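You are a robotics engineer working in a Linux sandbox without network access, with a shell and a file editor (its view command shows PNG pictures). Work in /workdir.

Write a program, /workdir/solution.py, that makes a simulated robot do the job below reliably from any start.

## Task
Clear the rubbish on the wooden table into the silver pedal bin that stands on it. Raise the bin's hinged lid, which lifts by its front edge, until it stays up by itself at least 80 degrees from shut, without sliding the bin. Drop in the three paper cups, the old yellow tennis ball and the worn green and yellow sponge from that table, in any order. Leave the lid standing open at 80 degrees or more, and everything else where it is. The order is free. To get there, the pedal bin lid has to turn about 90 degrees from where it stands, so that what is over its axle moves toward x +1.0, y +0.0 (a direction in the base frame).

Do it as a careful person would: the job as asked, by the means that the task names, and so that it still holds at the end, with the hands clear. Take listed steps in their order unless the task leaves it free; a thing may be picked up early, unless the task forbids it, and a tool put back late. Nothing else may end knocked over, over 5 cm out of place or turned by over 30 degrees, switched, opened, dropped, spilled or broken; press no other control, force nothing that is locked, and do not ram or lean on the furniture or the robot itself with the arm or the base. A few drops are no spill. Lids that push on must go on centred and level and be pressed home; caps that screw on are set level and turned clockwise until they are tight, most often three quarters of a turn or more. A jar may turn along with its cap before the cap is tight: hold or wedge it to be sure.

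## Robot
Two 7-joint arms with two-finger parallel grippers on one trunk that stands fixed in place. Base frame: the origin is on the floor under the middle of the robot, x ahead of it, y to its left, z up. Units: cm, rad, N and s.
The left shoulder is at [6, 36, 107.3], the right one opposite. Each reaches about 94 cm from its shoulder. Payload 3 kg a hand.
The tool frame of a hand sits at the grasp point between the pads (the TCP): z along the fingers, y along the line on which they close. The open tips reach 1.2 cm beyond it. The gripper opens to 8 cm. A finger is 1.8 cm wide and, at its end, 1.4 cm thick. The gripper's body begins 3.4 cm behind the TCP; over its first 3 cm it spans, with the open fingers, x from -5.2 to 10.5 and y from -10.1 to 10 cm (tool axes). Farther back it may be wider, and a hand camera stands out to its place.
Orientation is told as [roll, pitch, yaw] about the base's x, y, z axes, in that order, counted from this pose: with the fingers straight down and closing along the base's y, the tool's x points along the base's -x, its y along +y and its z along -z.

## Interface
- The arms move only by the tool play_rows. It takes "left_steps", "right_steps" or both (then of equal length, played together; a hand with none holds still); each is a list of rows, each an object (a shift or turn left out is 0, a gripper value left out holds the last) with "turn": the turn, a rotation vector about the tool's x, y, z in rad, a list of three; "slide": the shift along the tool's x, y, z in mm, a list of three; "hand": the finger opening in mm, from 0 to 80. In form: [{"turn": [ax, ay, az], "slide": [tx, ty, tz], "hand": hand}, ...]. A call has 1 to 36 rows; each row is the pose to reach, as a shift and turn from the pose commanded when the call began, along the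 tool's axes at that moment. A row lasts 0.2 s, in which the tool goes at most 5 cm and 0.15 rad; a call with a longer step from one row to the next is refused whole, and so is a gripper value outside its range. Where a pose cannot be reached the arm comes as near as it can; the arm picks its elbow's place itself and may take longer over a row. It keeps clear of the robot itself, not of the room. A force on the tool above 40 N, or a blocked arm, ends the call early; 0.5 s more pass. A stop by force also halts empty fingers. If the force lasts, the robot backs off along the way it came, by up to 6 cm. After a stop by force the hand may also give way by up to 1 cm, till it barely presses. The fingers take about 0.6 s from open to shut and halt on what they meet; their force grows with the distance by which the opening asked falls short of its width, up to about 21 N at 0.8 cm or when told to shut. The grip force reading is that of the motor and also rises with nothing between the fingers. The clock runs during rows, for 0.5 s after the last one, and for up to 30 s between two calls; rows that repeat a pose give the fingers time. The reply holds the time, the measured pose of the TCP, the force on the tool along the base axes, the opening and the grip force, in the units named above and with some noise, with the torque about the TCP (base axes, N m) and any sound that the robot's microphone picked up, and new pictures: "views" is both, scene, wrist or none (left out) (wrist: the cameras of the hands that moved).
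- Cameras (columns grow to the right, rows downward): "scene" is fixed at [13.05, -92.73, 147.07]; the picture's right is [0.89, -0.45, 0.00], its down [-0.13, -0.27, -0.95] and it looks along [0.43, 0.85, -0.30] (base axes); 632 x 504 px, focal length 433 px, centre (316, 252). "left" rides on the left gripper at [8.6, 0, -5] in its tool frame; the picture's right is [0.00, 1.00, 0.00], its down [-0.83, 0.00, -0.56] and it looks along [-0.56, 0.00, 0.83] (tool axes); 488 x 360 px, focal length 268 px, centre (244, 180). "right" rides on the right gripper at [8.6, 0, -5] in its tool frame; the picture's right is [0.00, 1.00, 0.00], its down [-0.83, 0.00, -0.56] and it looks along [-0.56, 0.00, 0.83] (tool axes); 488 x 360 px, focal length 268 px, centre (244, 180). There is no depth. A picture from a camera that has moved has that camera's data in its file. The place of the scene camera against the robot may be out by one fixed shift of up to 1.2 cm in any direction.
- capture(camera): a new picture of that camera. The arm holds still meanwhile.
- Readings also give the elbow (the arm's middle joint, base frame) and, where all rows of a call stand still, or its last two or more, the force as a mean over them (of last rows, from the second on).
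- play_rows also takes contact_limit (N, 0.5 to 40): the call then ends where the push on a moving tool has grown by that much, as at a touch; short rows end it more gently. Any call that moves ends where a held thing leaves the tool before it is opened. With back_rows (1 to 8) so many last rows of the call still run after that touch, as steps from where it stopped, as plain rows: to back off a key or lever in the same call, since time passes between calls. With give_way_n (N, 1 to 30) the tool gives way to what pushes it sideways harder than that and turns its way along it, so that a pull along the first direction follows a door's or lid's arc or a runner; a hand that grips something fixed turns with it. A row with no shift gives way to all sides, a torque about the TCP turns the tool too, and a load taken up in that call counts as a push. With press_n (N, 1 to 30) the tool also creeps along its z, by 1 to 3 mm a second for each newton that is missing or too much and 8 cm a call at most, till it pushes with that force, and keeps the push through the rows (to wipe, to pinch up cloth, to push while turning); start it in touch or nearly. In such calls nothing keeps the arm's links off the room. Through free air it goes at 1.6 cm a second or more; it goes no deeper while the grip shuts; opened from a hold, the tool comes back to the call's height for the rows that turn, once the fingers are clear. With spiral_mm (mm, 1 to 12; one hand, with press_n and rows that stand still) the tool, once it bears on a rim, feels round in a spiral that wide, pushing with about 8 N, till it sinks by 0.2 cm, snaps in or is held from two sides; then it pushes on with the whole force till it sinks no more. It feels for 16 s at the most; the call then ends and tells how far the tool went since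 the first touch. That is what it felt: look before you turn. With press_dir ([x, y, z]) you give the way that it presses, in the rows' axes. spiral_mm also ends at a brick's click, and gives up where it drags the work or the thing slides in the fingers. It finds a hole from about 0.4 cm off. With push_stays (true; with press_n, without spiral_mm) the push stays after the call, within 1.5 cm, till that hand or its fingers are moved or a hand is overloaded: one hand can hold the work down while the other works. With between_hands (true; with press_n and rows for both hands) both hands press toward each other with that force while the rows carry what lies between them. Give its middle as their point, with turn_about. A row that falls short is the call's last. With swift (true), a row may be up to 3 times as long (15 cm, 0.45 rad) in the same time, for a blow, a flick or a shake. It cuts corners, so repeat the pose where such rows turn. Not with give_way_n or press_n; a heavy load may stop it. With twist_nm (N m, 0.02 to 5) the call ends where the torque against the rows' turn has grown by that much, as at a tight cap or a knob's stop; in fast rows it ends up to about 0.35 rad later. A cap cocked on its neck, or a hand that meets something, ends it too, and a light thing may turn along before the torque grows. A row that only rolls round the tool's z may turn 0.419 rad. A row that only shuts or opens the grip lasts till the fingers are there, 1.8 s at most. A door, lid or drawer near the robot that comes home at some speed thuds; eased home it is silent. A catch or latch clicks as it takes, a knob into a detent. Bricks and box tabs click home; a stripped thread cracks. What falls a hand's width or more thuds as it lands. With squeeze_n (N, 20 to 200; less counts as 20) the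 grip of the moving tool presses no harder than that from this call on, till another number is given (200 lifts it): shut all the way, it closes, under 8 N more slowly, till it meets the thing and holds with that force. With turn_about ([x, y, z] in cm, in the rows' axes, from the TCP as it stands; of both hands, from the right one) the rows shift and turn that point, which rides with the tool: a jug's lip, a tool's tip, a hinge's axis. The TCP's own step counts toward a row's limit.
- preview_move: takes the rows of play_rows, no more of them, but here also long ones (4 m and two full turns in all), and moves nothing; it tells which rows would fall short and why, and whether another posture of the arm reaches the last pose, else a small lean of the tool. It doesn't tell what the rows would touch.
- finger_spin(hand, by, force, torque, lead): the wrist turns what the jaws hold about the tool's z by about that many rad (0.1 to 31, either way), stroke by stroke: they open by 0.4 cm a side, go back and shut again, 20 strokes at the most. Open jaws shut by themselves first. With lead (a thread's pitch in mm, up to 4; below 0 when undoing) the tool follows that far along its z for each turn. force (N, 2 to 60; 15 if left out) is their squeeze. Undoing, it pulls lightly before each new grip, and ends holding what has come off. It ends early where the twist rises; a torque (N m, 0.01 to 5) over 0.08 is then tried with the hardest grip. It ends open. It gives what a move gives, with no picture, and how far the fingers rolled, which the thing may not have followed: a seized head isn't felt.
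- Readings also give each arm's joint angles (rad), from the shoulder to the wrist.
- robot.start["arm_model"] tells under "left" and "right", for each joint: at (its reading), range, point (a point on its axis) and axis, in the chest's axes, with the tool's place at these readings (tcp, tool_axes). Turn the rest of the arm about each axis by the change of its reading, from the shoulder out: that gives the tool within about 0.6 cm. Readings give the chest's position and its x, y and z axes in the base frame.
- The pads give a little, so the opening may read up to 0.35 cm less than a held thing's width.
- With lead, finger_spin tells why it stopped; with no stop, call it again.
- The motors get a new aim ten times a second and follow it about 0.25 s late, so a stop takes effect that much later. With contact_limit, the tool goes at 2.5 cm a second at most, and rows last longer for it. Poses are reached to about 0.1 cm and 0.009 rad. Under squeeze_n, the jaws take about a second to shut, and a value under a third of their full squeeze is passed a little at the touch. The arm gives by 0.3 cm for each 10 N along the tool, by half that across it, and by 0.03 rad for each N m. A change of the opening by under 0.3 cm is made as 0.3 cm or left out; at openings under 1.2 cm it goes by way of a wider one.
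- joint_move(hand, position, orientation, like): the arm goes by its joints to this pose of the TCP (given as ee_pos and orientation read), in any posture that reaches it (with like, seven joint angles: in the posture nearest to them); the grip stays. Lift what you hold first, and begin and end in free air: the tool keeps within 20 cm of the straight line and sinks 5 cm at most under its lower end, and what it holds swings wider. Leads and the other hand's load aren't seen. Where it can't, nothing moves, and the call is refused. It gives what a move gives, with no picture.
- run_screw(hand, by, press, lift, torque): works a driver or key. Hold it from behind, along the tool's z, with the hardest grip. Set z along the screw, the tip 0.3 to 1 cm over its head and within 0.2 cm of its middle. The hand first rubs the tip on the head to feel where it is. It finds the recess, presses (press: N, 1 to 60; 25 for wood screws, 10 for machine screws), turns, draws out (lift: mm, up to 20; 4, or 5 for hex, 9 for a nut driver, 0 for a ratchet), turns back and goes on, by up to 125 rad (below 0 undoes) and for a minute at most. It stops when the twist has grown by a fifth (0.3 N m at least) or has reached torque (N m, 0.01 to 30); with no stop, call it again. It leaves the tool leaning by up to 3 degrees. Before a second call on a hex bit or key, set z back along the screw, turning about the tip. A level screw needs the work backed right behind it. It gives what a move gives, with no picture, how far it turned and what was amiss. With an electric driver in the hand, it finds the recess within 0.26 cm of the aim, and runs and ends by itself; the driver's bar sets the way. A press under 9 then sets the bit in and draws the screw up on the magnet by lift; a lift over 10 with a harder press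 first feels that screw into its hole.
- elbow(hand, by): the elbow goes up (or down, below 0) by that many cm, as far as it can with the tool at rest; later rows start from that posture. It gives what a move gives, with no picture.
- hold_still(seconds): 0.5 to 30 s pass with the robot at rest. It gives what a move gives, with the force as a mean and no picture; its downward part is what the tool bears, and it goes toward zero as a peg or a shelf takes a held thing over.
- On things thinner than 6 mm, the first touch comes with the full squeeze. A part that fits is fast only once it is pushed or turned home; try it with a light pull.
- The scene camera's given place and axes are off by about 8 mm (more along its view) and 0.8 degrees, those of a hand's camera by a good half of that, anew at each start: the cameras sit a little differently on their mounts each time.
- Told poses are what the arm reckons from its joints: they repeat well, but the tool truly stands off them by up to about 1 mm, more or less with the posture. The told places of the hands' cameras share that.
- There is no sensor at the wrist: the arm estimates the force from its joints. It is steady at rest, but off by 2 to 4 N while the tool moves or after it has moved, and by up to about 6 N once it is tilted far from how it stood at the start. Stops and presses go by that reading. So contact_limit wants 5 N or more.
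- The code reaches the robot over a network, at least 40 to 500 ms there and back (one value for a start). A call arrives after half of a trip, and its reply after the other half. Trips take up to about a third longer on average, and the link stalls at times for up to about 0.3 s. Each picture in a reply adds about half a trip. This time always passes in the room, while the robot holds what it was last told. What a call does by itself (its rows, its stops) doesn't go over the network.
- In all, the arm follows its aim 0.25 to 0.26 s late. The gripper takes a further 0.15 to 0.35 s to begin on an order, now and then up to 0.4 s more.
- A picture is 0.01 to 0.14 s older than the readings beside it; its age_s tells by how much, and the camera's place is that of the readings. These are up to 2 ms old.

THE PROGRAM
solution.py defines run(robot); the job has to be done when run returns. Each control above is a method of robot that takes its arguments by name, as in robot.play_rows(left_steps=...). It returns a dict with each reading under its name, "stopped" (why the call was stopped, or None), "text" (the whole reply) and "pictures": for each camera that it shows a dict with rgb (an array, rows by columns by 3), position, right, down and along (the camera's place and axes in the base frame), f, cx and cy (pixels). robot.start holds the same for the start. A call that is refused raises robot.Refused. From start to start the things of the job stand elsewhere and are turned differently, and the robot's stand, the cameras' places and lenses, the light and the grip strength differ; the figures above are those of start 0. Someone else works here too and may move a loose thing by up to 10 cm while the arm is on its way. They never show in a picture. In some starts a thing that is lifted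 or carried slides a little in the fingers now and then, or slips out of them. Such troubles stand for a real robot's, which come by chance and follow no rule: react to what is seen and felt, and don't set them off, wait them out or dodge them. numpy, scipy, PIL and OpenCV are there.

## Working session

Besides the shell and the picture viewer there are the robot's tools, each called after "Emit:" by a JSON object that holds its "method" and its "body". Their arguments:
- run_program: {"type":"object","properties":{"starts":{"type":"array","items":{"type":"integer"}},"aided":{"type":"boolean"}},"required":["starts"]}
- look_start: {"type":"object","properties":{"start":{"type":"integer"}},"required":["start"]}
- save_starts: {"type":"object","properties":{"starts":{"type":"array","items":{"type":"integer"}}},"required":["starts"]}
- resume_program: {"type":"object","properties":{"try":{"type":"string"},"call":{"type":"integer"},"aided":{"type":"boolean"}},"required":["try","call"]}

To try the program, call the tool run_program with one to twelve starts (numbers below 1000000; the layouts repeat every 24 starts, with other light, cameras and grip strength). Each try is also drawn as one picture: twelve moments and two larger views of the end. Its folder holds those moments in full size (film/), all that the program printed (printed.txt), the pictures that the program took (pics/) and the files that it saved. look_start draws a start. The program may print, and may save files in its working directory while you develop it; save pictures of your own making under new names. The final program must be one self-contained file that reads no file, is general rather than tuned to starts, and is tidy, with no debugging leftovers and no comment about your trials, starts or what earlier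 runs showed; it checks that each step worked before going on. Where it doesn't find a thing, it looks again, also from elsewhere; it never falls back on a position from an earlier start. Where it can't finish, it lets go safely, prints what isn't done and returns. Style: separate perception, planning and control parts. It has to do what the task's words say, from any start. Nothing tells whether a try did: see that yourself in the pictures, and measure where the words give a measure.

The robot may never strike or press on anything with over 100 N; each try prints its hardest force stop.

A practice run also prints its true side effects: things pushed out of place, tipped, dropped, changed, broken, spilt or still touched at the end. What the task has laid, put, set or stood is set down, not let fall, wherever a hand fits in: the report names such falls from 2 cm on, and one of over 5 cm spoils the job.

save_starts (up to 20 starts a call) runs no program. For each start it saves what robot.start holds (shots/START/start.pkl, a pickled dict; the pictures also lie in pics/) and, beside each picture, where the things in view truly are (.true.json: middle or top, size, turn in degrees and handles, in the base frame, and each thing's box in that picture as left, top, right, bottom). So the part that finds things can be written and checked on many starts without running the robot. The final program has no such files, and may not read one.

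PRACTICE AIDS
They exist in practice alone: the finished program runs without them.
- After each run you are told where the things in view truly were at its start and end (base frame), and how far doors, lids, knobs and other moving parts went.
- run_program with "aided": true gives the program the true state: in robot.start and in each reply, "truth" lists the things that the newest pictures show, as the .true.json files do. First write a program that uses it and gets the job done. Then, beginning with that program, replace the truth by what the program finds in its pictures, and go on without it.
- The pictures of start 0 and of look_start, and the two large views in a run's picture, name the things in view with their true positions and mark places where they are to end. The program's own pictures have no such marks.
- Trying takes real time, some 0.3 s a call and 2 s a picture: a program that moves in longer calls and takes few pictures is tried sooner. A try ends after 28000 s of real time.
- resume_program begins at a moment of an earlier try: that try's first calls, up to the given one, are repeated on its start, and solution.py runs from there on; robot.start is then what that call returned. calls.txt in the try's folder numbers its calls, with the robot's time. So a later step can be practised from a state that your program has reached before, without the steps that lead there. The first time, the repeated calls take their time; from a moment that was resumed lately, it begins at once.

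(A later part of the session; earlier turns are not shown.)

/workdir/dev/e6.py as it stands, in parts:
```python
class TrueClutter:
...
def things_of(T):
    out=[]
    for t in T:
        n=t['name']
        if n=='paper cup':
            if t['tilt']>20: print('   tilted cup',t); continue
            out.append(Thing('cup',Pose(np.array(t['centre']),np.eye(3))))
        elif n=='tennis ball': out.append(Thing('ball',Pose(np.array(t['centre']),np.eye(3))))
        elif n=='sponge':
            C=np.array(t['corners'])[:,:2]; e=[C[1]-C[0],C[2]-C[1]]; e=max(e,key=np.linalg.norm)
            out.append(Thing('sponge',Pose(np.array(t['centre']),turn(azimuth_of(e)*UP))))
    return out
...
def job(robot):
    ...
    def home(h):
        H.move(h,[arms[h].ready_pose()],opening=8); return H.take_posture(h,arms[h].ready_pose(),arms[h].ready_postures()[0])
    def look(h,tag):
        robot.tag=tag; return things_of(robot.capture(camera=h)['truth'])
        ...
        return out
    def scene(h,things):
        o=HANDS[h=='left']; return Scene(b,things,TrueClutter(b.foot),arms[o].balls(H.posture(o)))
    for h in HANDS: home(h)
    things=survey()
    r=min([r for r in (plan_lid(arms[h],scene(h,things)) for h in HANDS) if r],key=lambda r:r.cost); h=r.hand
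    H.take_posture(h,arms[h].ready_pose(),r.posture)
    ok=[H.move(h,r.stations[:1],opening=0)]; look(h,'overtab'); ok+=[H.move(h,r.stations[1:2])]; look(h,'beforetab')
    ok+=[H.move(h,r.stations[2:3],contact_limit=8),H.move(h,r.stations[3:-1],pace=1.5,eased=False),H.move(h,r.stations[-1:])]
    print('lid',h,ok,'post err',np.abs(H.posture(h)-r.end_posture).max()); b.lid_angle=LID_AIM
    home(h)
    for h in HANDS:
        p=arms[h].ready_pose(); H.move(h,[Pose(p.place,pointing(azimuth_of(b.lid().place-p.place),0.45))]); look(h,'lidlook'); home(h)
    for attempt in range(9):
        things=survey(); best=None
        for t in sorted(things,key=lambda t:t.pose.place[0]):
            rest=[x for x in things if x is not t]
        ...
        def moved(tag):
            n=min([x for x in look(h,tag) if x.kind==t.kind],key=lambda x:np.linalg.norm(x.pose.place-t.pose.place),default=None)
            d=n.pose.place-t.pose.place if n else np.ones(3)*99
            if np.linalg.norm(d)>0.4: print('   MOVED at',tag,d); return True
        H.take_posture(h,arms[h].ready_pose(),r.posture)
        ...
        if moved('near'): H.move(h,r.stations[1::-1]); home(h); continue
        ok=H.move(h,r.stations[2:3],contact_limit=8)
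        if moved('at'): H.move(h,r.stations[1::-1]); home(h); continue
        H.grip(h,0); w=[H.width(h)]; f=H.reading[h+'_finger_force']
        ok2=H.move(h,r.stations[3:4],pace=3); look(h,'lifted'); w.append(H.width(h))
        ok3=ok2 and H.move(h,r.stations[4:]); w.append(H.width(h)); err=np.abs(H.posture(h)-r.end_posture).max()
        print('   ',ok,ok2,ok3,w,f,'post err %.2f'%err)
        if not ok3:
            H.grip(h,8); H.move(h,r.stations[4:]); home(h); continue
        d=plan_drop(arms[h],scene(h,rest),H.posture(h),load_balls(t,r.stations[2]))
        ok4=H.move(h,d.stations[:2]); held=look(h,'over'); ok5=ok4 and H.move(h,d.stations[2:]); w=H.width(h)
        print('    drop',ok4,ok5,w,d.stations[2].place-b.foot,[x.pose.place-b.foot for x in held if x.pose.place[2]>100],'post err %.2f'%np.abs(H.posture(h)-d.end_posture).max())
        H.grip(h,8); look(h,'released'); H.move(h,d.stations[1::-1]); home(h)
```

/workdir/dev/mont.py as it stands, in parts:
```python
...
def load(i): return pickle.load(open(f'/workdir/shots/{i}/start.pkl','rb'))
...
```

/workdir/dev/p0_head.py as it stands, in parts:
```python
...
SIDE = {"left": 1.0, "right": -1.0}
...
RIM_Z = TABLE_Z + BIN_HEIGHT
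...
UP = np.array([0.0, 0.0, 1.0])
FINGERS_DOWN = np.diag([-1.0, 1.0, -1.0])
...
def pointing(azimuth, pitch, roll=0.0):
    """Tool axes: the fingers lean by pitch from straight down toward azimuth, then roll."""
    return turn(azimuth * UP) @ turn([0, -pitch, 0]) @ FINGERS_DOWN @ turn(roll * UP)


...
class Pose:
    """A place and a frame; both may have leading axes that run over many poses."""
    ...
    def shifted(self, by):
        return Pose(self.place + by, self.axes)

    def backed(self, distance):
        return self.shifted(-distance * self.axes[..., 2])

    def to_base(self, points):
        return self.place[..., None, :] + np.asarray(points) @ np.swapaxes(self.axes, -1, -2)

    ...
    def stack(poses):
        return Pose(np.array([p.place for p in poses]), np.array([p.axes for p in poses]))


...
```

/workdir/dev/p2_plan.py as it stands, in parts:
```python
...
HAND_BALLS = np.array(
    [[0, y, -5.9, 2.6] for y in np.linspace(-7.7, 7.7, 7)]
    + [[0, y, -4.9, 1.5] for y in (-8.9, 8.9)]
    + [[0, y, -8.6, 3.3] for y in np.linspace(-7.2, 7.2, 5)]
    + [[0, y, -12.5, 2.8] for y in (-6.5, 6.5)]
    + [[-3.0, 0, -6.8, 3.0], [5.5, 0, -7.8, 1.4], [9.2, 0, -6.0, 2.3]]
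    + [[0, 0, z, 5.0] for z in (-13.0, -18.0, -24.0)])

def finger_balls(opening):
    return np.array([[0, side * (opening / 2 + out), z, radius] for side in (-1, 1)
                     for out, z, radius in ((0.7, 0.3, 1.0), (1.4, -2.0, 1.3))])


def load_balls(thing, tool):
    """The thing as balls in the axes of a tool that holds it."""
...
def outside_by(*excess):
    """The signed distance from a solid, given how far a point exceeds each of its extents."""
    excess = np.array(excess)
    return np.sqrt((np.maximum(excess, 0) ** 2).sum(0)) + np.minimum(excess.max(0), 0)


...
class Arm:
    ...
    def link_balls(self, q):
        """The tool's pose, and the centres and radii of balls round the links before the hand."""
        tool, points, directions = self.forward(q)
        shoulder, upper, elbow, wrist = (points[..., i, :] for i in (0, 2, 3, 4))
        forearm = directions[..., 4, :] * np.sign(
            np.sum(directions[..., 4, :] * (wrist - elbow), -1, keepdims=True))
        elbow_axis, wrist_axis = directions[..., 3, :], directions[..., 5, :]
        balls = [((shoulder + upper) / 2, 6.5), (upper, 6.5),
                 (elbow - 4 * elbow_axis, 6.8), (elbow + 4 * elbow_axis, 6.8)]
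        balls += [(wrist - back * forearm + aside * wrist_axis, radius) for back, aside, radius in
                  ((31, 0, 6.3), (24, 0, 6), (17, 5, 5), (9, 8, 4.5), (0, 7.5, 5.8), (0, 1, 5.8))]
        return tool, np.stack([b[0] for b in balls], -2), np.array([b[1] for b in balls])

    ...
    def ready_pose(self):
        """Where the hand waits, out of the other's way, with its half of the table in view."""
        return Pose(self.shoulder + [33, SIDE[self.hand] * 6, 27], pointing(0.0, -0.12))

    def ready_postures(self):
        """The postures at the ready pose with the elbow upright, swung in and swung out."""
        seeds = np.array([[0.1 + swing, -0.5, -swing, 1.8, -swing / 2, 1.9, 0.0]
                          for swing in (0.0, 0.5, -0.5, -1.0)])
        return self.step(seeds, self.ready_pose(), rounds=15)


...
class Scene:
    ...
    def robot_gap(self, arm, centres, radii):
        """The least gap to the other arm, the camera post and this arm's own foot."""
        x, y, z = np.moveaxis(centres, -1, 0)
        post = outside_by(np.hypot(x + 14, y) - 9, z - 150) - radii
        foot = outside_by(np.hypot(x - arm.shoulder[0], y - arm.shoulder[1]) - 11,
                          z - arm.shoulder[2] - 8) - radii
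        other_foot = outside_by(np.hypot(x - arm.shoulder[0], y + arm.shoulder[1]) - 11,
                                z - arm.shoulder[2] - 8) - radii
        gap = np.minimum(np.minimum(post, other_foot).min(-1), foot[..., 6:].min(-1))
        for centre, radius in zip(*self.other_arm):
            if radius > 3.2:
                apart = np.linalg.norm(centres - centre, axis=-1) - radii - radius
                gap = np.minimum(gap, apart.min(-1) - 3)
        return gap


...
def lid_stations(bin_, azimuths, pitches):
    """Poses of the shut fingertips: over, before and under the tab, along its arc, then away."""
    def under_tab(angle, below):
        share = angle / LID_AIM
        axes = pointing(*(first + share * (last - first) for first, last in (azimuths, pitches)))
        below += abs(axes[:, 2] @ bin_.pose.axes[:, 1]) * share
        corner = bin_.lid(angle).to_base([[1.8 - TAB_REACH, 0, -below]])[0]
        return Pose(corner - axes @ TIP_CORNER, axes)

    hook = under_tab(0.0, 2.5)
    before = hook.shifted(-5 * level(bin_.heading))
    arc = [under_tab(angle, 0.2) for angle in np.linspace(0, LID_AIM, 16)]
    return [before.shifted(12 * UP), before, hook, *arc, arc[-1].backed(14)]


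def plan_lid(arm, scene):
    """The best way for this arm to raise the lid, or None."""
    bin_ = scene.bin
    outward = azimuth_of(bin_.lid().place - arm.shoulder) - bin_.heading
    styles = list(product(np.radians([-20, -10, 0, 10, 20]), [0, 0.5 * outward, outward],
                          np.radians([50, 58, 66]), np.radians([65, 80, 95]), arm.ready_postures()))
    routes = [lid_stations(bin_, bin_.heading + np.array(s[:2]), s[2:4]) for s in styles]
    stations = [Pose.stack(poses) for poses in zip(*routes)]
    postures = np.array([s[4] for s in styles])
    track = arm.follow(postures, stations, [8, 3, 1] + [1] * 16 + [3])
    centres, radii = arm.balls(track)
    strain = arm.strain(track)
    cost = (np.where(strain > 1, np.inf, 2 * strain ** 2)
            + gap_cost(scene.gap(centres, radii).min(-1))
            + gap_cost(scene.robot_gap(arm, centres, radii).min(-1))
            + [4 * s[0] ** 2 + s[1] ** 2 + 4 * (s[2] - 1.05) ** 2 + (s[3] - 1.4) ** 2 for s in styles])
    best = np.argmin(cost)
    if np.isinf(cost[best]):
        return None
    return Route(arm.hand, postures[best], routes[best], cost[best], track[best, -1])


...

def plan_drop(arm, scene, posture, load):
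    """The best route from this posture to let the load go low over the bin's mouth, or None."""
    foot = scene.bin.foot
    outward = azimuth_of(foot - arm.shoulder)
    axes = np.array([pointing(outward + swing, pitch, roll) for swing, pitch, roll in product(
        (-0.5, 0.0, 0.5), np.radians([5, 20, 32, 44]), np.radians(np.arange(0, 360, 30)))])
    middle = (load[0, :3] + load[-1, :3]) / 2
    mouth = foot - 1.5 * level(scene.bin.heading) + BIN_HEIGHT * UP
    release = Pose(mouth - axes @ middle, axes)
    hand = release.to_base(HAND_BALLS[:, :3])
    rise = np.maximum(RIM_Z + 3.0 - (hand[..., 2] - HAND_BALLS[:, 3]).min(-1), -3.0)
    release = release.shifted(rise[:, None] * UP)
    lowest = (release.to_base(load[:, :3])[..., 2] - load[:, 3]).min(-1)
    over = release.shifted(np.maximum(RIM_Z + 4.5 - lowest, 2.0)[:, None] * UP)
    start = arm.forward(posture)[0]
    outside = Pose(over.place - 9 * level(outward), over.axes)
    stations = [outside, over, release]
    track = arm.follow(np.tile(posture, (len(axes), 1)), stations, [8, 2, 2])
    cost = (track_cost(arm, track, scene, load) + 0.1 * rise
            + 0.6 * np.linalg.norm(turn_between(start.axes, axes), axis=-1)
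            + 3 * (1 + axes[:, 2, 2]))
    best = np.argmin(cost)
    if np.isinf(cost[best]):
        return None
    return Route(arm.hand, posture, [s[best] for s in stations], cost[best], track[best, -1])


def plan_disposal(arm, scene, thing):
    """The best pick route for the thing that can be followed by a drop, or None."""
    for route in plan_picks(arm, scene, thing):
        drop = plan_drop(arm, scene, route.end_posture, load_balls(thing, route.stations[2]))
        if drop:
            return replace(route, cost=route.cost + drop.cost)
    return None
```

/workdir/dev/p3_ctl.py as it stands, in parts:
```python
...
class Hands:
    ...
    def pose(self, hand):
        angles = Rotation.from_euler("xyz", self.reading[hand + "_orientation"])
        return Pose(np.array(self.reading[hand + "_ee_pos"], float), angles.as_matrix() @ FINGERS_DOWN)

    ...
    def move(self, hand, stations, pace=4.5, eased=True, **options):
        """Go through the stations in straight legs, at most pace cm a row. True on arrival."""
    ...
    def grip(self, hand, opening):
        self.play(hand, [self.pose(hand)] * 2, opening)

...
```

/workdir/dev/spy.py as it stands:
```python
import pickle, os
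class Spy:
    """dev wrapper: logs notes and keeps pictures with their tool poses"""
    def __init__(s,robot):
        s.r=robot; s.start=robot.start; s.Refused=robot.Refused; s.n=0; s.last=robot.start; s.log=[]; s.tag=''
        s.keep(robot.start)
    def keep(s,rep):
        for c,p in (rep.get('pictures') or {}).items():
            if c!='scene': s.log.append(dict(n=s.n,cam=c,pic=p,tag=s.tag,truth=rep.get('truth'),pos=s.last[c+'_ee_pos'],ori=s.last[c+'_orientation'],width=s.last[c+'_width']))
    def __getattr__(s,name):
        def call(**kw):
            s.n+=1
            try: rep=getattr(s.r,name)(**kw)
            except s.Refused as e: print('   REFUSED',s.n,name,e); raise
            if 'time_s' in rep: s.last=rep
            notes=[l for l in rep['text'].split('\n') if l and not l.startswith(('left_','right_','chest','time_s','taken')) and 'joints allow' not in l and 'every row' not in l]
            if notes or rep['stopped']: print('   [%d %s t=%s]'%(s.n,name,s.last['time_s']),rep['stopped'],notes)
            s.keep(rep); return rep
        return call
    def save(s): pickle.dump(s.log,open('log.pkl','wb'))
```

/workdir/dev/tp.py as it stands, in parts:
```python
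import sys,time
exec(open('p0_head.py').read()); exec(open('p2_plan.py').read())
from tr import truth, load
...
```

View /workdir/dev/s.png

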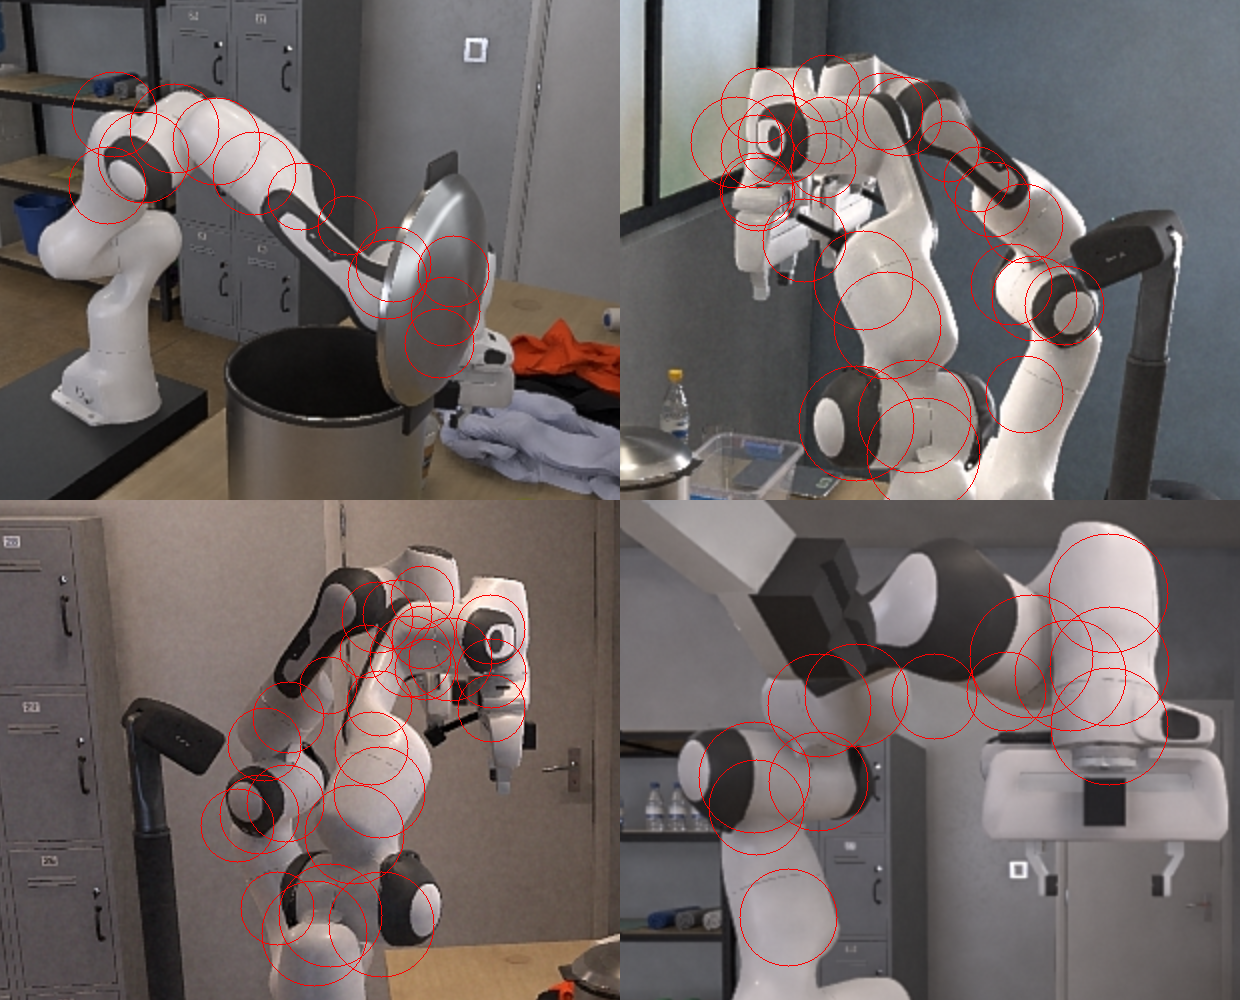

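```bash
cd /workdir/dev; python3 - <<'E'
s=open('p2_plan.py').read()
s=s.replace("""        elbow_axis, wrist_axis = directions[..., 3, :], directions[..., 5, :]
        balls = [((shoulder + upper) / 2, 6.5), (upper, 6.5),
                 (elbow - 4 * elbow_axis, 6.8), (elbow + 4 * elbow_axis, 6.8)]
        balls += [(wrist - back * forearm + aside * wrist_axis, radius) for back, aside, radius in
                  ((31, 0, 6.3), (24, 0, 6), (17, 5, 5), (9, 8, 4.5), (0, 7.5, 5.8), (0, 1, 5.8))]
""","""        elbow_axis, inward = directions[..., 3, :], -SIDE[self.hand] * directions[..., 5, :]
        balls = [((shoulder + upper) / 2, 6.5), (upper, 6.5),
                 (elbow - 6 * elbow_axis, 6.8), (elbow + 6 * elbow_axis, 6.8)]
        balls += [(wrist - back * forearm + aside * inward, radius) for back, aside, radius in
                  ((31, 0, 6.3), (24, 0, 6), (17, 5, 5), (9, 8, 4.5), (0, 8, 5.8), (0, 1, 5.8))]
""")
s=s.replace("for z in (-13.0, -18.0, -24.0)])","for z in (-13.0, -17.0, -21.0, -25.0)])")
s=s.replace("return Pose(self.shoulder + [33, SIDE[self.hand] * 6, 27], pointing(0.0, -0.12))","return Pose(self.shoulder + [25, 0, 35], pointing(0.0, 0.0))")
s=s.replace("""        seeds = np.array([[0.1 + swing, -0.5, -swing, 1.8, -swing / 2, 1.9, 0.0]
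                          for swing in (0.0, 0.5, -0.5, -1.0)])""","""        seeds = np.array([[swing, -0.7, -swing, 1.6, -swing / 2, 2.2, 0.0]
                          for swing in (0.0, 0.5, -0.5, 1.0)])""")
s=s.replace("""        foot = outside_by(np.hypot(x - arm.shoulder[0], y - arm.shoulder[1]) - 11,
                          z - arm.shoulder[2] - 8) - radii
        other_foot = outside_by(np.hypot(x - arm.shoulder[0], y + arm.shoulder[1]) - 11,
                                z - arm.shoulder[2] - 8) - radii
        gap = np.minimum(np.minimum(post, other_foot).min(-1), foot[..., 6:].min(-1))
""","""        out, up = np.hypot(x - arm.shoulder[0], np.abs(y) - abs(arm.shoulder[1])), z - arm.shoulder[2]
        feet = np.minimum(outside_by(out - 9, up), np.hypot(out, up) - 13) - radii
        gap = np.minimum(post.min(-1), feet[..., 6:].min(-1))
""").replace("the camera post and this arm's own foot","the camera post and the feet of both arms")
s=s.replace("def plan_drop(arm, scene, posture, load):","def plan_drop(arm, scene, posture, load, opening):")
s=s.replace("""    hand = release.to_base(HAND_BALLS[:, :3])
    rise = np.maximum(RIM_Z + 3.0 - (hand[..., 2] - HAND_BALLS[:, 3]).min(-1), -3.0)
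""","""    hand = np.vstack([HAND_BALLS, finger_balls(opening)])
    rise = RIM_Z + 2.0 - (release.to_base(hand[:, :3])[..., 2] - hand[:, 3]).min(-1)
""")
s=s.replace("load_balls(thing, route.stations[2]))","load_balls(thing, route.stations[2]),\n                         route.opening)")
s=s.replace("arc[-1].backed(14)]","arc[-1].backed(14), before.shifted(22 * UP)]").replace("[8, 3, 1] + [1] * 16 + [3])","[8, 3, 1] + [1] * 16 + [3, 5])")
open('p2_plan.py','w').write(s)
s=open('e6.py').read()
s=s.replace("if t['tilt']>20: print('   tilted cup',t); continue","if t['tilt']>20: continue")
s=s.replace("H.move(h,r.stations[3:-1],pace=1.5,eased=False),H.move(h,r.stations[-1:])]","H.move(h,r.stations[3:-2],pace=1.5,eased=False),H.move(h,r.stations[-2:])]")
s=s.replace("load_balls(t,r.stations[2]))","load_balls(t,r.stations[2]),r.opening)")
s=s.replace("H.grip(h,8); look(h,'released'); H.move(h,d.stations[1::-1]); home(h)","H.grip(h,r.opening); look(h,'released'); H.move(h,[d.stations[1],d.stations[0],r.stations[0]]); home(h)")
s=s.replace("print('   MOVED at',tag,d)","print('   MOVED at',tag,d,'hand off by',H.pose(h).place-t.pose.place)")
s=s.replace("H.grip(h,8); H.move(h,r.stations[4:]); home(h); continue","print('    LOST at',H.pose(h).place); look(h,'lost'); H.grip(h,8); H.move(h,r.stations[4:]); home(h); continue")
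open('e6.py','w').write(s)
E
python3 tp.py 0 12 14 18 19 10 | cut -c1-150; cat p0_head.py p2_plan.py p3_ctl.py spy.py e6.py > ../solution.py
```

```text
[[-0.   -0.68 -0.    1.74 -0.    2.08  0.  ]
 [ 0.47 -0.71 -0.2   1.73 -0.15  2.1   0.24]
 [-0.47 -0.71  0.2   1.73  0.15  2.1  -0.24]
 [ 0.7  -0.74 -0.28  1.73 -0.22  2.13  0.37]] [[ 0.   -0.68 -0.    1.74  0.    2.08 -0.  ]
 [ 0.47 -0.71 -0.2   1.73 -0.15  2.1   0.24]
 [-0.47 -0.71  0.2   1.73  0.15  2.1  -0.24]
 [ 0.7  -0.74 -0.28  1.73 -0.22  2.13  0.37]] [[ -7.3   36.01 137.09]
 [ -5.99  43.96 136.58]
 [ -6.    28.06 136.58]
 [ -4.3   47.81 135.92]]
0 [ 75. -10.] lid [np.float64(2.4), np.float64(0.2)] 2.8s
     sponge [47.1 26.5] ['l c2.6 tilt0 sw0.5', 'r c0.9 tilt0 sw0.7'] 0.4s
     cup [60.1 23.6] ['l c1.5 tilt5 sw-0.5', 'r c0.7 tilt11 sw0.7'] 1.3s
     cup [ 65.1 -37.1] [None, 'r c0.7 tilt5 sw0.5'] 0.9s
     ball [78.4 22.4] ['l c1.8 tilt10 sw0.7', 'r c6.8 tilt44 sw0.7'] 1.1s
     cup [ 79.7 -35.8] [None, 'r c0.8 tilt5 sw-0.5'] 0.7s
12 [65.  0.] lid [np.float64(0.2), np.float64(0.2)] 2.7s
     sponge [28.4 34.1] [None, None] 0.4s
     cup [50.5 38.5] ['l c0.9 tilt5 sw0.0', 'r c1.5 tilt30 sw-0.0'] 1.2s
     cup [ 60.2 -24.1] ['l c0.8 tilt11 sw0.5', 'r c0.5 tilt5 sw-0.0'] 1.2s
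     ball [68.6 20.1] ['l c2.0 tilt22 sw0.7', None] 1.0s
     cup [ 72.4 -22.8] [None, 'r c0.4 tilt5 sw-0.5'] 0.9s
14 [ 65. -10.] lid [np.float64(0.4), np.float64(0.5)] 2.6s
     sponge [53.6 25.7] ['l c1.5 tilt0 sw0.5', 'r c10.3 tilt0 sw0.5'] 0.4s
     cup [54.2 10.6] ['l c0.8 tilt5 sw-0.5', 'r c0.4 tilt5 sw0.7'] 1.2s
     cup [ 56.1 -31.8] ['l c2.0 tilt21 sw0.7', 'r c0.5 tilt5 sw0.7'] 1.2s
     ball [70.1 13.5] ['l c1.1 tilt0 sw-0.5', 'r c2.4 tilt40 sw0.7'] 1.2s
     cup [ 88.9 -28. ] [None, 'r c2.0 tilt40 sw0.7'] 0.7s
18 [60. 15.] lid [np.float64(2.0), np.float64(0.7)] 2.7s
     sponge [26.6 23.4] ['l c4.9 tilt40 sw-0.5', 'r c3.2 tilt10 sw0.5'] 0.6s
     cup [47.9 42. ] ['l c0.9 tilt5 sw0.7', 'r c2.5 tilt40 sw0.5'] 1.2s
     cup [50.7 -9. ] ['l c0.4 tilt5 sw-0.5', 'r c0.7 tilt5 sw-0.5'] 1.2s
     cup [68.8 -7. ] ['l c1.0 tilt21 sw0.7', 'r c0.8 tilt5 sw-0.0'] 1.2s
     ball [82.2 40.9] ['l c1.3 tilt20 sw-0.0', None] 0.7s
19 [60. -5.] lid [np.float64(0.2), np.float64(0.6)] 2.6s
     sponge [28.9 26.6] [None, 'r c1.6 tilt20 sw0.5'] 0.5s
     cup [45.9 26.9] ['l c0.7 tilt11 sw-0.5', 'r c0.5 tilt5 sw0.7'] 1.3s
     ball [60.6 21.6] ['l c1.3 tilt0 sw-0.5', 'r c1.3 tilt14 sw0.5'] 1.2s
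     cup [ 68.9 -29.7] [None, 'r c0.5 tilt5 sw-0.5'] 0.8s
     cup [ 83.5 -23.5] [None, 'r c1.4 tilt30 sw0.0'] 0.7s
10 [60. -5.] lid [np.float64(0.2), np.float64(0.6)] 2.6s
     sponge [29.1  2.4] ['l c1.0 tilt20 sw-0.0', 'r c0.9 tilt10 sw-0.0'] 0.6s
     cup [ 46.2 -29.5] ['l c0.5 tilt11 sw0.5', 'r c0.9 tilt11 sw0.7'] 1.2s
     cup [60.3 26.6] ['l c0.9 tilt5 sw-0.5', 'r c0.8 tilt21 sw0.5'] 1.2s
     ball [81.1 14.8] ['l c1.1 tilt20 sw-0.5', None] 1.0s
     cup [ 85.4 -34. ] [None, 'r c0.5 tilt11 sw-0.0'] 0.7s
```

Emit:
{"method": "run_program", "body": {"starts": [2,3,4,5,7,8,9,10], "aided": true}}

```text
start 2: the program ran to its end; ended at 232 s after 135 calls; force stops 0; side effects: none; picture: runs/009_start2/film.png
truly, at the start (base frame, cm): pedal bin lid middle [59.9, -15.0, 112.3], turned to -0.0 degrees (shut 0.0, open 94.0); paper cup middle [51.0, -34.0, 81.6], turned -11.0 degrees; pedal bin middle [60.0, -15.0, 93.2], turned -90.0 degrees; paper cup middle [49.3, 12.9, 81.6], turned -114.0 degrees; paper cup middle [84.0, -34.6, 81.6], turned -9.0 degrees; tennis ball middle [72.4, 7.6, 79.3], turned -105.0 degrees; sponge middle [32.9, 12.4, 77.6]
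truly, at the end (base frame, cm): pedal bin lid middle [73.7, -15.0, 123.5], turned to 88.9 degrees (shut 0.0, open 94.0); pedal bin middle [60.0, -15.0, 93.2], turned -90.0 degrees
truly, parts that move: pedal bin lid turns from 0 (shut) to 94 (open) degrees: -0 at the start, -0 to 88.9 on the way, 88.9 at the end; pedal turns from 0 (shut) to 6 (open) degrees: -0 at the start, -0 to -0 on the way, -0 at the end; table box left latch turns from 0 (shut) to 150 (open) degrees: 148 at the start, 148 to 148 on the way, 148 at the end
lid left [True, True, True, True, True] post err 0.010079274400354166
sponge [32.9 12.4 77.6] right cost 0.8 t 48.5
    True True True [2.13, 1.87, 1.87] 22.2 post err 0.15
    drop True True 1.87 [-2.5 -1.2 37.8] [array([-1.5,  0. , 43.3])] post err 0.00
   [40 play_rows t=75.8] None ['heard: thud']
cup [49.3 12.9 81.6] right cost 0.5 t 84.0
    True True True [0.57, 0.35, 0.35] 28.8 post err 0.07
    drop True True 0.35 [-0.  -4.3 37.9] [array([-0.9, -1.1, 45. ])] post err 0.01
   [61 play_rows t=110.0] None ['heard: thud']
cup [ 51.  -34.   81.6] right cost 0.5 t 118.6
    True True True [0.66, 0.44, 0.44] 29.1 post err 0.03
    drop True True 0.44 [-6.4 -1.  38. ] [array([-2.6, -0.2, 44.9])] post err 0.01
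ball [72.4  7.6 79.3] left cost 1.1 t 157.0
    True True True [4.49, 4.49, 4.49] 26.8 post err 0.23
    drop True True 4.49 [-1.6  0.  38.6] [array([-1.4,  0. , 42.1])] post err 0.04
   [106 play_rows t=184.5] None ['heard: thud']
cup [ 84.  -34.6  81.6] right cost 1.1 t 193.2
    True True True [0.55, 0.44, 0.44] 29.3 post err 0.01
    drop True True 0.44 [-5.9  3.2 37.9] [] post err 0.04
   [129 play_rows t=221.2] None ['heard: thud']

start 3: the program ran to its end; ended at 261 s after 145 calls; force stops 0; side effects: none; picture: runs/009_start3/film.png
truly, at the start (base frame, cm): pedal bin lid middle [64.9, -5.0, 112.3], turned to -0.0 degrees (shut 0.0, open 94.0); paper cup middle [50.8, -29.8, 81.6], turned -111.0 degrees; pedal bin middle [65.0, -5.0, 93.2], turned -90.0 degrees; paper cup middle [51.3, 20.8, 81.6], turned -161.0 degrees; paper cup middle [84.8, -32.5, 81.6], turned -25.0 degrees; tennis ball middle [66.3, 27.5, 79.3], turned -2.0 degrees; sponge middle [33.7, 2.9, 77.6]
truly, at the end (base frame, cm): pedal bin lid middle [78.7, -5.0, 123.5], turned to 89.0 degrees (shut 0.0, open 94.0); pedal bin middle [65.0, -5.0, 93.2], turned -90.0 degrees; paper cup middle [70.4, 0.5, 85.2], turned 32.0 degrees
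truly, parts that move: pedal bin lid turns from 0 (shut) to 94 (open) degrees: -0 at the start, -0 to 89 on the way, 89 at the end; pedal turns from 0 (shut) to 6 (open) degrees: -0 at the start, -0 to -0 on the way, -0 at the end; table box left latch turns from 0 (shut) to 150 (open) degrees: 148 at the start, 148 to 148 on the way, 148 at the end; table box carry handle turns from 0 (shut) to 92 (open) degrees: -0 at the start, -0 to -0 on the way, -0 at the end
lid right [True, True, True, True, True] post err 0.031449294415047846
sponge [33.7  2.9 77.6] right cost 0.8 t 48.9
    True True True [1.73, 1.73, 1.73] 35.7 post err 0.20
    drop True True 1.73 [-0.7  1.3 38. ] [array([-1.4,  0.1, 43.5])] post err 0.03
   [40 play_rows t=78.6] None ['heard: thud']
cup [ 50.8 -29.8  81.6] left cost 0.6 t 86.2
    True True True [0.35, 0.29, 0.29] 36.3 post err 0.10
    drop True True 0.29 [-6.4 -0.3 37.9] [array([-2.7,  0. , 45. ])] post err 0.01
   [62 play_rows t=116.2] None ['heard: thud']
cup [51.3 20.8 81.6] right cost 0.4 t 126.1
    True True True [0.46, 0.26, 0.26] 36.9 post err 0.02
    drop True True 0.27 [-4.2 -4.  37.9] [array([-2.1, -1.1, 45. ])] post err 0.03
   [85 play_rows t=156.4] None ['heard: thud']
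ball [66.3 27.5 79.3] left cost 1.0 t 166.7
    True True True [4.4, 4.35, 4.35] 34.5 post err 0.07
    drop True True 4.35 [-1.5  0.  38.2] [array([-1.7, -0.1, 42.3])] post err 0.03
   [108 play_rows t=197.1] None ['heard: thud']
cup [ 84.8 -32.5  81.6] right cost 0.5 t 207.0
   MOVED at near [-8.5 -2.5  0. ] hand off by [-1.7 -3.5 10.2]
cup [ 76.3 -35.   81.6] right cost 0.9 t 223.7
    True True True [0.5, 0.32, 0.32] 36.4 post err 0.08
    drop True True 0.32 [ 0.2  2.6 38.8] [] post err 0.05

start 4: the program ran to its end; ended at 231 s after 137 calls; force stops 0; side effects: none; picture: runs/009_start4/film.png
truly, at the start (base frame, cm): pedal bin lid middle [64.9, 5.0, 112.3], turned to -0.0 degrees (shut 0.0, open 94.0); paper cup middle [54.2, -26.0, 81.6], turned 162.0 degrees; pedal bin middle [65.0, 5.0, 93.2], turned -90.0 degrees; paper cup middle [52.4, 35.5, 81.6], turned -88.0 degrees; paper cup middle [84.4, -21.2, 81.6], turned 134.0 degrees; tennis ball middle [85.3, 35.9, 79.3], turned -8.0 degrees; sponge middle [31.3, 34.8, 77.6]
truly, at the end (base frame, cm): pedal bin lid middle [78.8, 5.0, 123.5], turned to 89.4 degrees (shut 0.0, open 94.0); pedal bin middle [65.0, 5.0, 93.2], turned -90.0 degrees
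truly, parts that move: pedal bin lid turns from 0 (shut) to 94 (open) degrees: -0 at the start, -0 to 89.4 on the way, 89.4 at the end; pedal turns from 0 (shut) to 6 (open) degrees: -0 at the start, -0 to -0 on the way, -0 at the end; table box left latch turns from 0 (shut) to 150 (open) degrees: 148 at the start, 148 to 148 on the way, 148 at the end; table box right latch turns from 0 (shut) to 150 (open) degrees: 148 at the start, 148 to 148 on the way, 148 at the end; table box carry handle turns from 0 (shut) to 92 (open) degrees: -0 at the start, -0 to -0 on the way, -0 at the end
lid left [True, True, True, True, True] post err 0.03345329152357829
sponge [31.3 34.8 77.6] left cost 3.3 t 47.1
    True True True [2.31, 2.18, 2.18] 20.4 post err 0.17
    drop True True 2.18 [-0.6  0.7 38.2] [array([-1.5,  0. , 44.2])] post err 0.04
   [41 play_rows t=74.4] None ['heard: thud']
cup [52.4 35.5 81.6] left cost 0.6 t 82.8
    True True True [0.75, 0.44, 0.44] 23.0 post err 0.18
    drop True True 0.44 [-1.6 -4.6 37.9] [array([-1.3, -1.3, 45. ])] post err 0.03
   [64 play_rows t=109.4] None ['heard: thud']
cup [ 54.2 -26.   81.6] left cost 0.6 t 118.1
    True True True [0.61, 0.41, 0.41] 23.3 post err 0.15
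    drop True True 0.41 [-6.3  1.5 38. ] [array([-2.6,  0.4, 45. ])] post err 0.03
   [87 play_rows t=147.8] None ['heard: thud']
cup [ 84.4 -21.2  81.6] right cost 0.7 t 158.9
    True True True [0.51, 0.27, 0.27] 23.7 post err 0.08
    drop True True 0.31 [-5.9  1.7 37.8] [array([-2.4,  1. , 45. ])] post err 0.01
   [110 play_rows t=186.4] None ['heard: thud']
ball [85.3 35.9 79.3] left cost 1.4 t 195.5
    True True True [4.93, 4.66, 4.66] 19.6 post err 0.12
    drop True True 4.66 [-1.5  0.  38.2] [array([-1.6,  0. , 42.4])] post err 0.03
   [132 play_rows t=222.3] None ['heard: thud']

start 5: the program ran to its end; ended at 250 s after 135 calls; force stops 0; side effects: none; picture: runs/009_start5/film.png
truly, at the start (base frame, cm): pedal bin lid middle [69.9, -5.0, 112.3], turned to -0.0 degrees (shut 0.0, open 94.0); paper cup middle [56.7, -30.5, 81.6], turned -176.0 degrees; pedal bin middle [70.0, -5.0, 93.2], turned -90.0 degrees; paper cup middle [61.2, 23.6, 81.6], turned 20.0 degrees; paper cup middle [85.6, -32.6, 81.6], turned -120.0 degrees; tennis ball middle [87.4, 16.1, 79.3], turned -64.0 degrees; sponge middle [38.2, -9.7, 77.6]
truly, at the end (base frame, cm): pedal bin lid middle [83.8, -5.0, 123.5], turned to 89.2 degrees (shut 0.0, open 94.0); pedal bin middle [70.0, -5.0, 93.2], turned -90.0 degrees
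truly, parts that move: pedal bin lid turns from 0 (shut) to 94 (open) degrees: -0 at the start, -0 to 89.2 on the way, 89.2 at the end; pedal turns from 0 (shut) to 6 (open) degrees: -0 at the start, -0 to -0 on the way, -0 at the end; table box left latch turns from 0 (shut) to 150 (open) degrees: 148 at the start, 148 to 148 on the way, 148 at the end; table box carry handle turns from 0 (shut) to 92 (open) degrees: -0 at the start, -0 to -0 on the way, -0 at the end
lid right [True, True, True, True, True] post err 0.03270036374722923
sponge [38.2 -9.7 77.6] left cost 1.1 t 48.8
    True True True [1.87, 2.14, 1.84] 29.1 post err 0.24
    drop True True 1.84 [-1.6 -1.3 38.6] [array([-1.5, -0.2, 43.9])] post err 0.01
   [41 play_rows t=83.7] None ['heard: thud']
cup [ 56.7 -30.5  81.6] right cost 0.6 t 93.8
    True True True [0.51, 0.24, 0.24] 29.9 post err 0.27
    drop True True 0.24 [-4.3  3.1 38.3] [] post err 0.03
   [64 play_rows t=122.1] None ['heard: thud']
cup [61.2 23.6 81.6] right cost 0.8 t 131.2
    True True True [0.58, 0.48, 0.48] 30.3 post err 0.05
    drop True True 0.48 [-1.3 -4.7 37.8] [array([-1.1, -1.4, 45.1])] post err 0.03
cup [ 85.6 -32.6  81.6] right cost 0.8 t 171.8
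    True True True [0.37, 0.37, 0.37] 30.3 post err 0.10
    drop True True 0.37 [-5.2 -1.8 38.1] [array([-1.9, -0.2, 45.8])] post err 0.02
   [109 play_rows t=199.5] None ['heard: thud']
ball [87.4 16.1 79.3] left cost 2.6 t 208.0
    True True True [4.49, 4.45, 4.45] 26.8 post err 0.09
    drop True True 4.45 [-1.6  0.1 39.2] [array([-1.1,  0.1, 41.6])] post err 0.04
   [130 play_rows t=240.0] None ['heard: thud']

start 7: the program ran to its end; ended at 252 s after 137 calls; force stops 0; side effects: none; picture: runs/009_start7/film.png
truly, at the start (base frame, cm): pedal bin lid middle [59.9, -5.0, 112.3], turned to -0.0 degrees (shut 0.0, open 94.0); paper cup middle [54.8, -27.4, 81.6], turned -2.0 degrees; pedal bin middle [60.0, -5.0, 93.2], turned -90.0 degrees; paper cup middle [50.6, 27.3, 81.6], turned -18.0 degrees; paper cup middle [76.2, -28.5, 81.6], turned 117.0 degrees; tennis ball middle [75.1, 13.4, 79.3], turned -92.0 degrees; sponge middle [37.7, 2.4, 77.6]
truly, at the end (base frame, cm): pedal bin lid middle [73.7, -5.0, 123.5], turned to 89.2 degrees (shut 0.0, open 94.0); pedal bin middle [60.0, -5.0, 93.2], turned -90.0 degrees
truly, parts that move: pedal bin lid turns from 0 (shut) to 94 (open) degrees: -0 at the start, -0 to 89.2 on the way, 89.2 at the end; pedal turns from 0 (shut) to 6 (open) degrees: -0 at the start, -0 to -0 on the way, -0 at the end; table box left latch turns from 0 (shut) to 150 (open) degrees: 148 at the start, 148 to 148 on the way, 148 at the end; table box carry handle turns from 0 (shut) to 92 (open) degrees: -0 at the start, -0 to -0 on the way, -0 at the end
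lid left [True, True, True, True, True] post err 0.02616874854382939
sponge [37.7  2.4 77.6] right cost 1.0 t 50.4
    True True True [1.81, 1.76, 1.76] 31.9 post err 0.11
    drop True True 1.76 [-3.  -0.  37.8] [array([-1.5, -0.1, 43.4])] post err 0.00
   [41 play_rows t=81.7] None ['heard: thud, thud']
cup [50.6 27.3 81.6] right cost 0.5 t 90.6
    True True True [0.49, 0.4, 0.4] 34.1 post err 0.14
    drop True True 0.4 [-6.2 -1.7 38. ] [array([-2.6, -0.4, 45. ])] post err 0.01
   [64 play_rows t=123.5] None ['heard: thud']
cup [ 54.8 -27.4  81.6] right cost 0.3 t 135.3
    True True True [0.58, 0.32, 0.32] 33.7 post err 0.18
    drop True True 0.32 [ 0.6 -4.  37.9] [array([-0.7, -1.2, 45.1])] post err 0.01
   [87 play_rows t=164.1] None ['heard: thud']
ball [75.1 13.4 79.3] left cost 1.6 t 172.9
    True True True [4.46, 4.37, 4.37] 25.8 post err 0.08
    drop True True 4.37 [-1.5  0.  38.2] [array([-1.3,  0.2, 41.6])] post err 0.03
   [109 play_rows t=202.7] None ['heard: thud']
cup [ 76.2 -28.5  81.6] right cost 0.6 t 210.8
    True True True [0.65, 0.43, 0.43] 33.7 post err 0.20
    drop True True 0.43 [-6.2 -1.7 38. ] [array([-2.6, -0.5, 44.9])] post err 0.02
   [131 play_rows t=240.9] None ['heard: thud']

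start 8: the program ran to its end; ended at 291 s after 139 calls; force stops 0; side effects: none; picture: runs/009_start8/film.png
truly, at the start (base frame, cm): pedal bin lid middle [64.9, 0.0, 112.3], turned to -0.0 degrees (shut 0.0, open 94.0); paper cup middle [54.4, -20.9, 81.6], turned 121.0 degrees; pedal bin middle [65.0, 0.0, 93.2], turned -90.0 degrees; paper cup middle [55.2, 21.5, 81.6], turned -80.0 degrees; paper cup middle [75.3, -22.3, 81.6], turned 50.0 degrees; tennis ball middle [66.8, 18.3, 79.3], turned -86.0 degrees; sponge middle [33.4, 19.1, 77.6]
truly, at the end (base frame, cm): pedal bin lid middle [78.7, 0.0, 123.5], turned to 89.0 degrees (shut 0.0, open 94.0); pedal bin middle [65.0, 0.0, 93.2], turned -90.0 degrees; paper cup middle [69.6, -0.2, 91.1], turned 131.0 degrees
truly, parts that move: pedal bin lid turns from 0 (shut) to 94 (open) degrees: -0 at the start, -0 to 89 on the way, 89 at the end; pedal turns from 0 (shut) to 6 (open) degrees: -0 at the start, -0 to -0 on the way, -0 at the end; table box left latch turns from 0 (shut) to 150 (open) degrees: 148 at the start, 148 to 148 on the way, 148 at the end; table box carry handle turns from 0 (shut) to 92 (open) degrees: -0 at the start, -0 to -0 on the way, -0 at the end
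lid right [True, True, True, True, True] post err 0.03562674929205817
sponge [33.4 19.1 77.6] right cost 1.1 t 55.1
    True True True [2.23, 2.19, 2.19] 20.3 post err 0.08
    drop True True 2.19 [-0.8 -1.2 38.2] [array([-1.5,  0.1, 43.6])] post err 0.04
   [41 play_rows t=95.4] None ['heard: thud']
cup [ 54.4 -20.9  81.6] right cost 0.4 t 109.9
    True True True [0.63, 0.34, 0.34] 21.8 post err 0.20
    drop True True 0.34 [-1.6 -4.7 37.8] [array([-1.3, -1.3, 45.1])] post err 0.06
   [64 play_rows t=142.7] None ['heard: thud']
cup [55.2 21.5 81.6] left cost 0.4 t 152.2
    True True True [0.75, 0.46, 0.46] 22.5 post err 0.22
    drop True True 0.46 [-1.6  4.7 37.8] [array([-1.4,  1.2, 45.2])] post err 0.02
   [87 play_rows t=185.9] None ['heard: thud']
ball [66.8 18.3 79.3] left cost 1.9 t 195.5
    True True True [4.74, 4.67, 4.67] 19.8 post err 0.01
    drop True True 4.67 [-1.5  0.  37.8] [array([-1.5,  0. , 42.3])] post err 0.06
   [110 play_rows t=233.1] None ['heard: thud']
cup [ 75.3 -22.3  81.6] right cost 0.6 t 245.6
    True True True [0.53, 0.31, 0.31] 22.3 post err 0.15
    drop True True 0.31 [-4.8 -3.9 38.1] [array([-2.3, -0.8, 45.1])] post err 0.07
   [133 play_rows t=279.6] None ['heard: thud']

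start 9: the program ran to its end; ended at 229 s after 139 calls; force stops 0; side effects: none; picture: runs/009_start9/film.png
truly, at the start (base frame, cm): pedal bin lid middle [69.9, 5.0, 112.3], turned to -0.0 degrees (shut 0.0, open 94.0); paper cup middle [56.9, -24.0, 81.6], turned -20.0 degrees; pedal bin middle [70.0, 5.0, 93.2], turned -90.0 degrees; paper cup middle [57.9, 40.6, 81.6], turned 59.0 degrees; paper cup middle [84.6, -22.2, 81.6], turned 19.0 degrees; tennis ball middle [78.0, 38.7, 79.3], turned 71.0 degrees; sponge middle [38.3, 27.8, 77.6]
truly, at the end (base frame, cm): pedal bin lid middle [83.8, 5.0, 123.5], turned to 89.2 degrees (shut 0.0, open 94.0); pedal bin middle [70.0, 5.0, 93.2], turned -90.0 degrees
truly, parts that move: pedal bin lid turns from 0 (shut) to 94 (open) degrees: -0 at the start, -0 to 89.2 on the way, 89.2 at the end; pedal turns from 0 (shut) to 6 (open) degrees: -0 at the start, -0 to -0 on the way, -0 at the end; table box left latch turns from 0 (shut) to 150 (open) degrees: 148 at the start, 148 to 148 on the way, 148 at the end; table box carry handle turns from 0 (shut) to 92 (open) degrees: -0 at the start, -0 to -0 on the way, -0 at the end
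lid left [True, True, True, True, True] post err 0.13215043991262537
sponge [38.3 27.8 77.6] right cost 1.2 t 44.8
    True True True [1.6, 1.6, 1.6] 42.0 post err 0.02
    drop True True 1.6 [-0.3  0.8 37.8] [array([-1.4,  0. , 43.6])] post err 0.03
   [41 play_rows t=74.3] None ['heard: thud']
cup [ 56.9 -24.   81.6] left cost 0.6 t 84.5
    True True True [0.34, 0.31, 0.31] 43.5 post err 0.08
    drop True True 0.31 [-6.4  1.4 38. ] [array([-2.8,  0.2, 45. ])] post err 0.02
   [64 play_rows t=112.1] None ['heard: thud']
cup [57.9 40.6 81.6] left cost 0.6 t 122.5
    True True True [0.48, 0.24, 0.24] 42.9 post err 0.29
    drop True True 0.24 [-4.3 -3.1 38.3] [] post err 0.03
ball [78.  38.7 79.3] left cost 1.4 t 157.1
    True True True [4.25, 4.25, 4.25] 40.1 post err 0.09
    drop True True 4.22 [-1.5 -0.  38.2] [array([-1.5, -0.2, 41.1])] post err 0.01
cup [ 84.6 -22.2  81.6] right cost 0.8 t 194.3
    True True True [0.44, 0.34, 0.34] 42.9 post err 0.10
    drop True True 0.31 [-5.8  1.9 37.8] [array([-2.4,  1. , 44.9])] post err 0.01
   [133 play_rows t=220.1] None ['heard: thud']

start 10: the program ran to its end; ended at 240 s after 135 calls; force stops 0; side effects: none; picture: runs/009_start10/film.png
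truly, at the start (base frame, cm): pedal bin lid middle [59.9, -5.0, 112.3], turned to -0.0 degrees (shut 0.0, open 94.0); paper cup middle [46.2, -29.5, 81.6], turned -91.0 degrees; pedal bin middle [60.0, -5.0, 93.2], turned -90.0 degrees; paper cup middle [60.3, 26.6, 81.6], turned -148.0 degrees; paper cup middle [85.4, -34.0, 81.6], turned 159.0 degrees; tennis ball middle [81.1, 14.8, 79.3], turned -125.0 degrees; sponge middle [29.1, 2.4, 77.6]
truly, at the end (base frame, cm): pedal bin lid middle [73.8, -5.0, 123.5], turned to 89.4 degrees (shut 0.0, open 94.0); pedal bin middle [60.0, -5.0, 93.2], turned -90.0 degrees; paper cup middle [60.0, -9.5, 94.4], turned 173.0 degrees
truly, parts that move: pedal bin lid turns from 0 (shut) to 94 (open) degrees: -0 at the start, -0 to 89.4 on the way, 89.4 at the end; pedal turns from 0 (shut) to 6 (open) degrees: -0 at the start, -0 to -0 on the way, -0 at the end; table box left latch turns from 0 (shut) to 150 (open) degrees: 148 at the start, 148 to 148 on the way, 148 at the end; table box carry handle turns from 0 (shut) to 92 (open) degrees: -0 at the start, -0 to -0 on the way, -0 at the end
lid left [True, True, True, True, True] post err 0.020930623265063605
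sponge [29.1  2.4 77.6] right cost 0.9 t 48.6
    True True True [2.24, 2.14, 2.14] 19.9 post err 0.15
    drop True True 2.14 [-2.3 -1.3 37.8] [array([-1.5, -0.1, 43.6])] post err 0.02
   [40 play_rows t=77.2] None ['heard: thud, thud']
cup [ 46.2 -29.5  81.6] left cost 0.5 t 84.5
    True True True [0.58, 0.34, 0.31] 24.3 post err 0.11
    drop True True 0.31 [-6.4 -0.1 37.9] [array([-2.8,  0.1, 43.2])] post err 0.04
   [62 play_rows t=115.0] None ['heard: thud']
cup [60.3 26.6 81.6] right cost 0.8 t 125.1
    True True True [0.61, 0.48, 0.48] 23.8 post err 0.13
    drop True True 0.48 [-4.8  3.7 37.8] [array([-2.3,  0.9, 44.9])] post err 0.04
   [85 play_rows t=154.9] None ['heard: thud']
ball [81.1 14.8 79.3] left cost 1.1 t 164.8
    True True True [4.62, 4.62, 4.62] 19.5 post err 0.05
    drop True True 4.62 [-1.5  0.  38. ] [array([-1.5,  0. , 41.7])] post err 0.04
   [108 play_rows t=195.1] None ['heard: thud']
cup [ 85.4 -34.   81.6] right cost 0.5 t 204.6
    True True True [0.51, 0.37, 0.37] 24.2 post err 0.05
    drop True True 0.34 [-3.3 -4.6 37.9] [array([-1.8, -1.1, 44.9])] post err 0.02
   [130 play_rows t=231.2] None ['heard: thud']
```

```bash
cd /workdir/dev; cat > data.py <<'E'
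import pickle,glob
exec(open('/workdir/dev/p0_head.py').read())
def logs(pat='009_start*'):
    for d in sorted(glob.glob('/workdir/runs/'+pat)):
        try: yield d.split('/')[-1],pickle.load(open(d+'/log.pkl','rb'))
        except FileNotFoundError: pass
def toolpose(l): return Pose(np.array(l['pos']),Rotation.from_euler('xyz',l['ori']).as_matrix()@FINGERS_DOWN)
def grid(T,cols,out='/workdir/dev/s.png'):
    T=list(T)
    while len(T)%cols: T.append(T[0]*0)
    cv2.imwrite(out,np.vstack([np.hstack(T[i:i+cols]) for i in range(0,len(T),cols)])[...,::-1])
E
cat > f1.py <<'E'
from data import *
T=[]
def proj(P):
    d=np.array(P,float)-[8.6,0,-5]; a=np.array([-.5624,0,.8268]); dn=np.array([-.8268,0,-.5624])
    return np.stack([244+268.3*d[...,1]/(d@a),180+268.3*(d@dn)/(d@a)],-1)
for name,L in list(logs())[:3]:
    l=[l for l in L if l['tag']=='look' and l['width']>7][0]; im=l['pic']['rgb']
    im=(255*(im/255.)**0.7).astype(np.uint8)
    for x0 in (50,320):
        c=cv2.resize(im[235:360,x0:x0+120],None,fx=4,fy=4,interpolation=cv2.INTER_CUBIC)
        for sy in(-1,1):
            for P in ([.87,4,1.2],[.87,4,-.6],[-.87,4,1.2],[-.87,4,-.6],[.87,5.0,1.2]):
                u=(proj(np.array(P)*[1,sy,1])-[x0,235])*4; cv2.circle(c,tuple(u.astype(int)),2,(255,0,0),-1)
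        T.append(c)
grid([T[i] for i in(0,2,4,1,3,5)],3)
E
python3 f1.py
```

```text
(no output)
```

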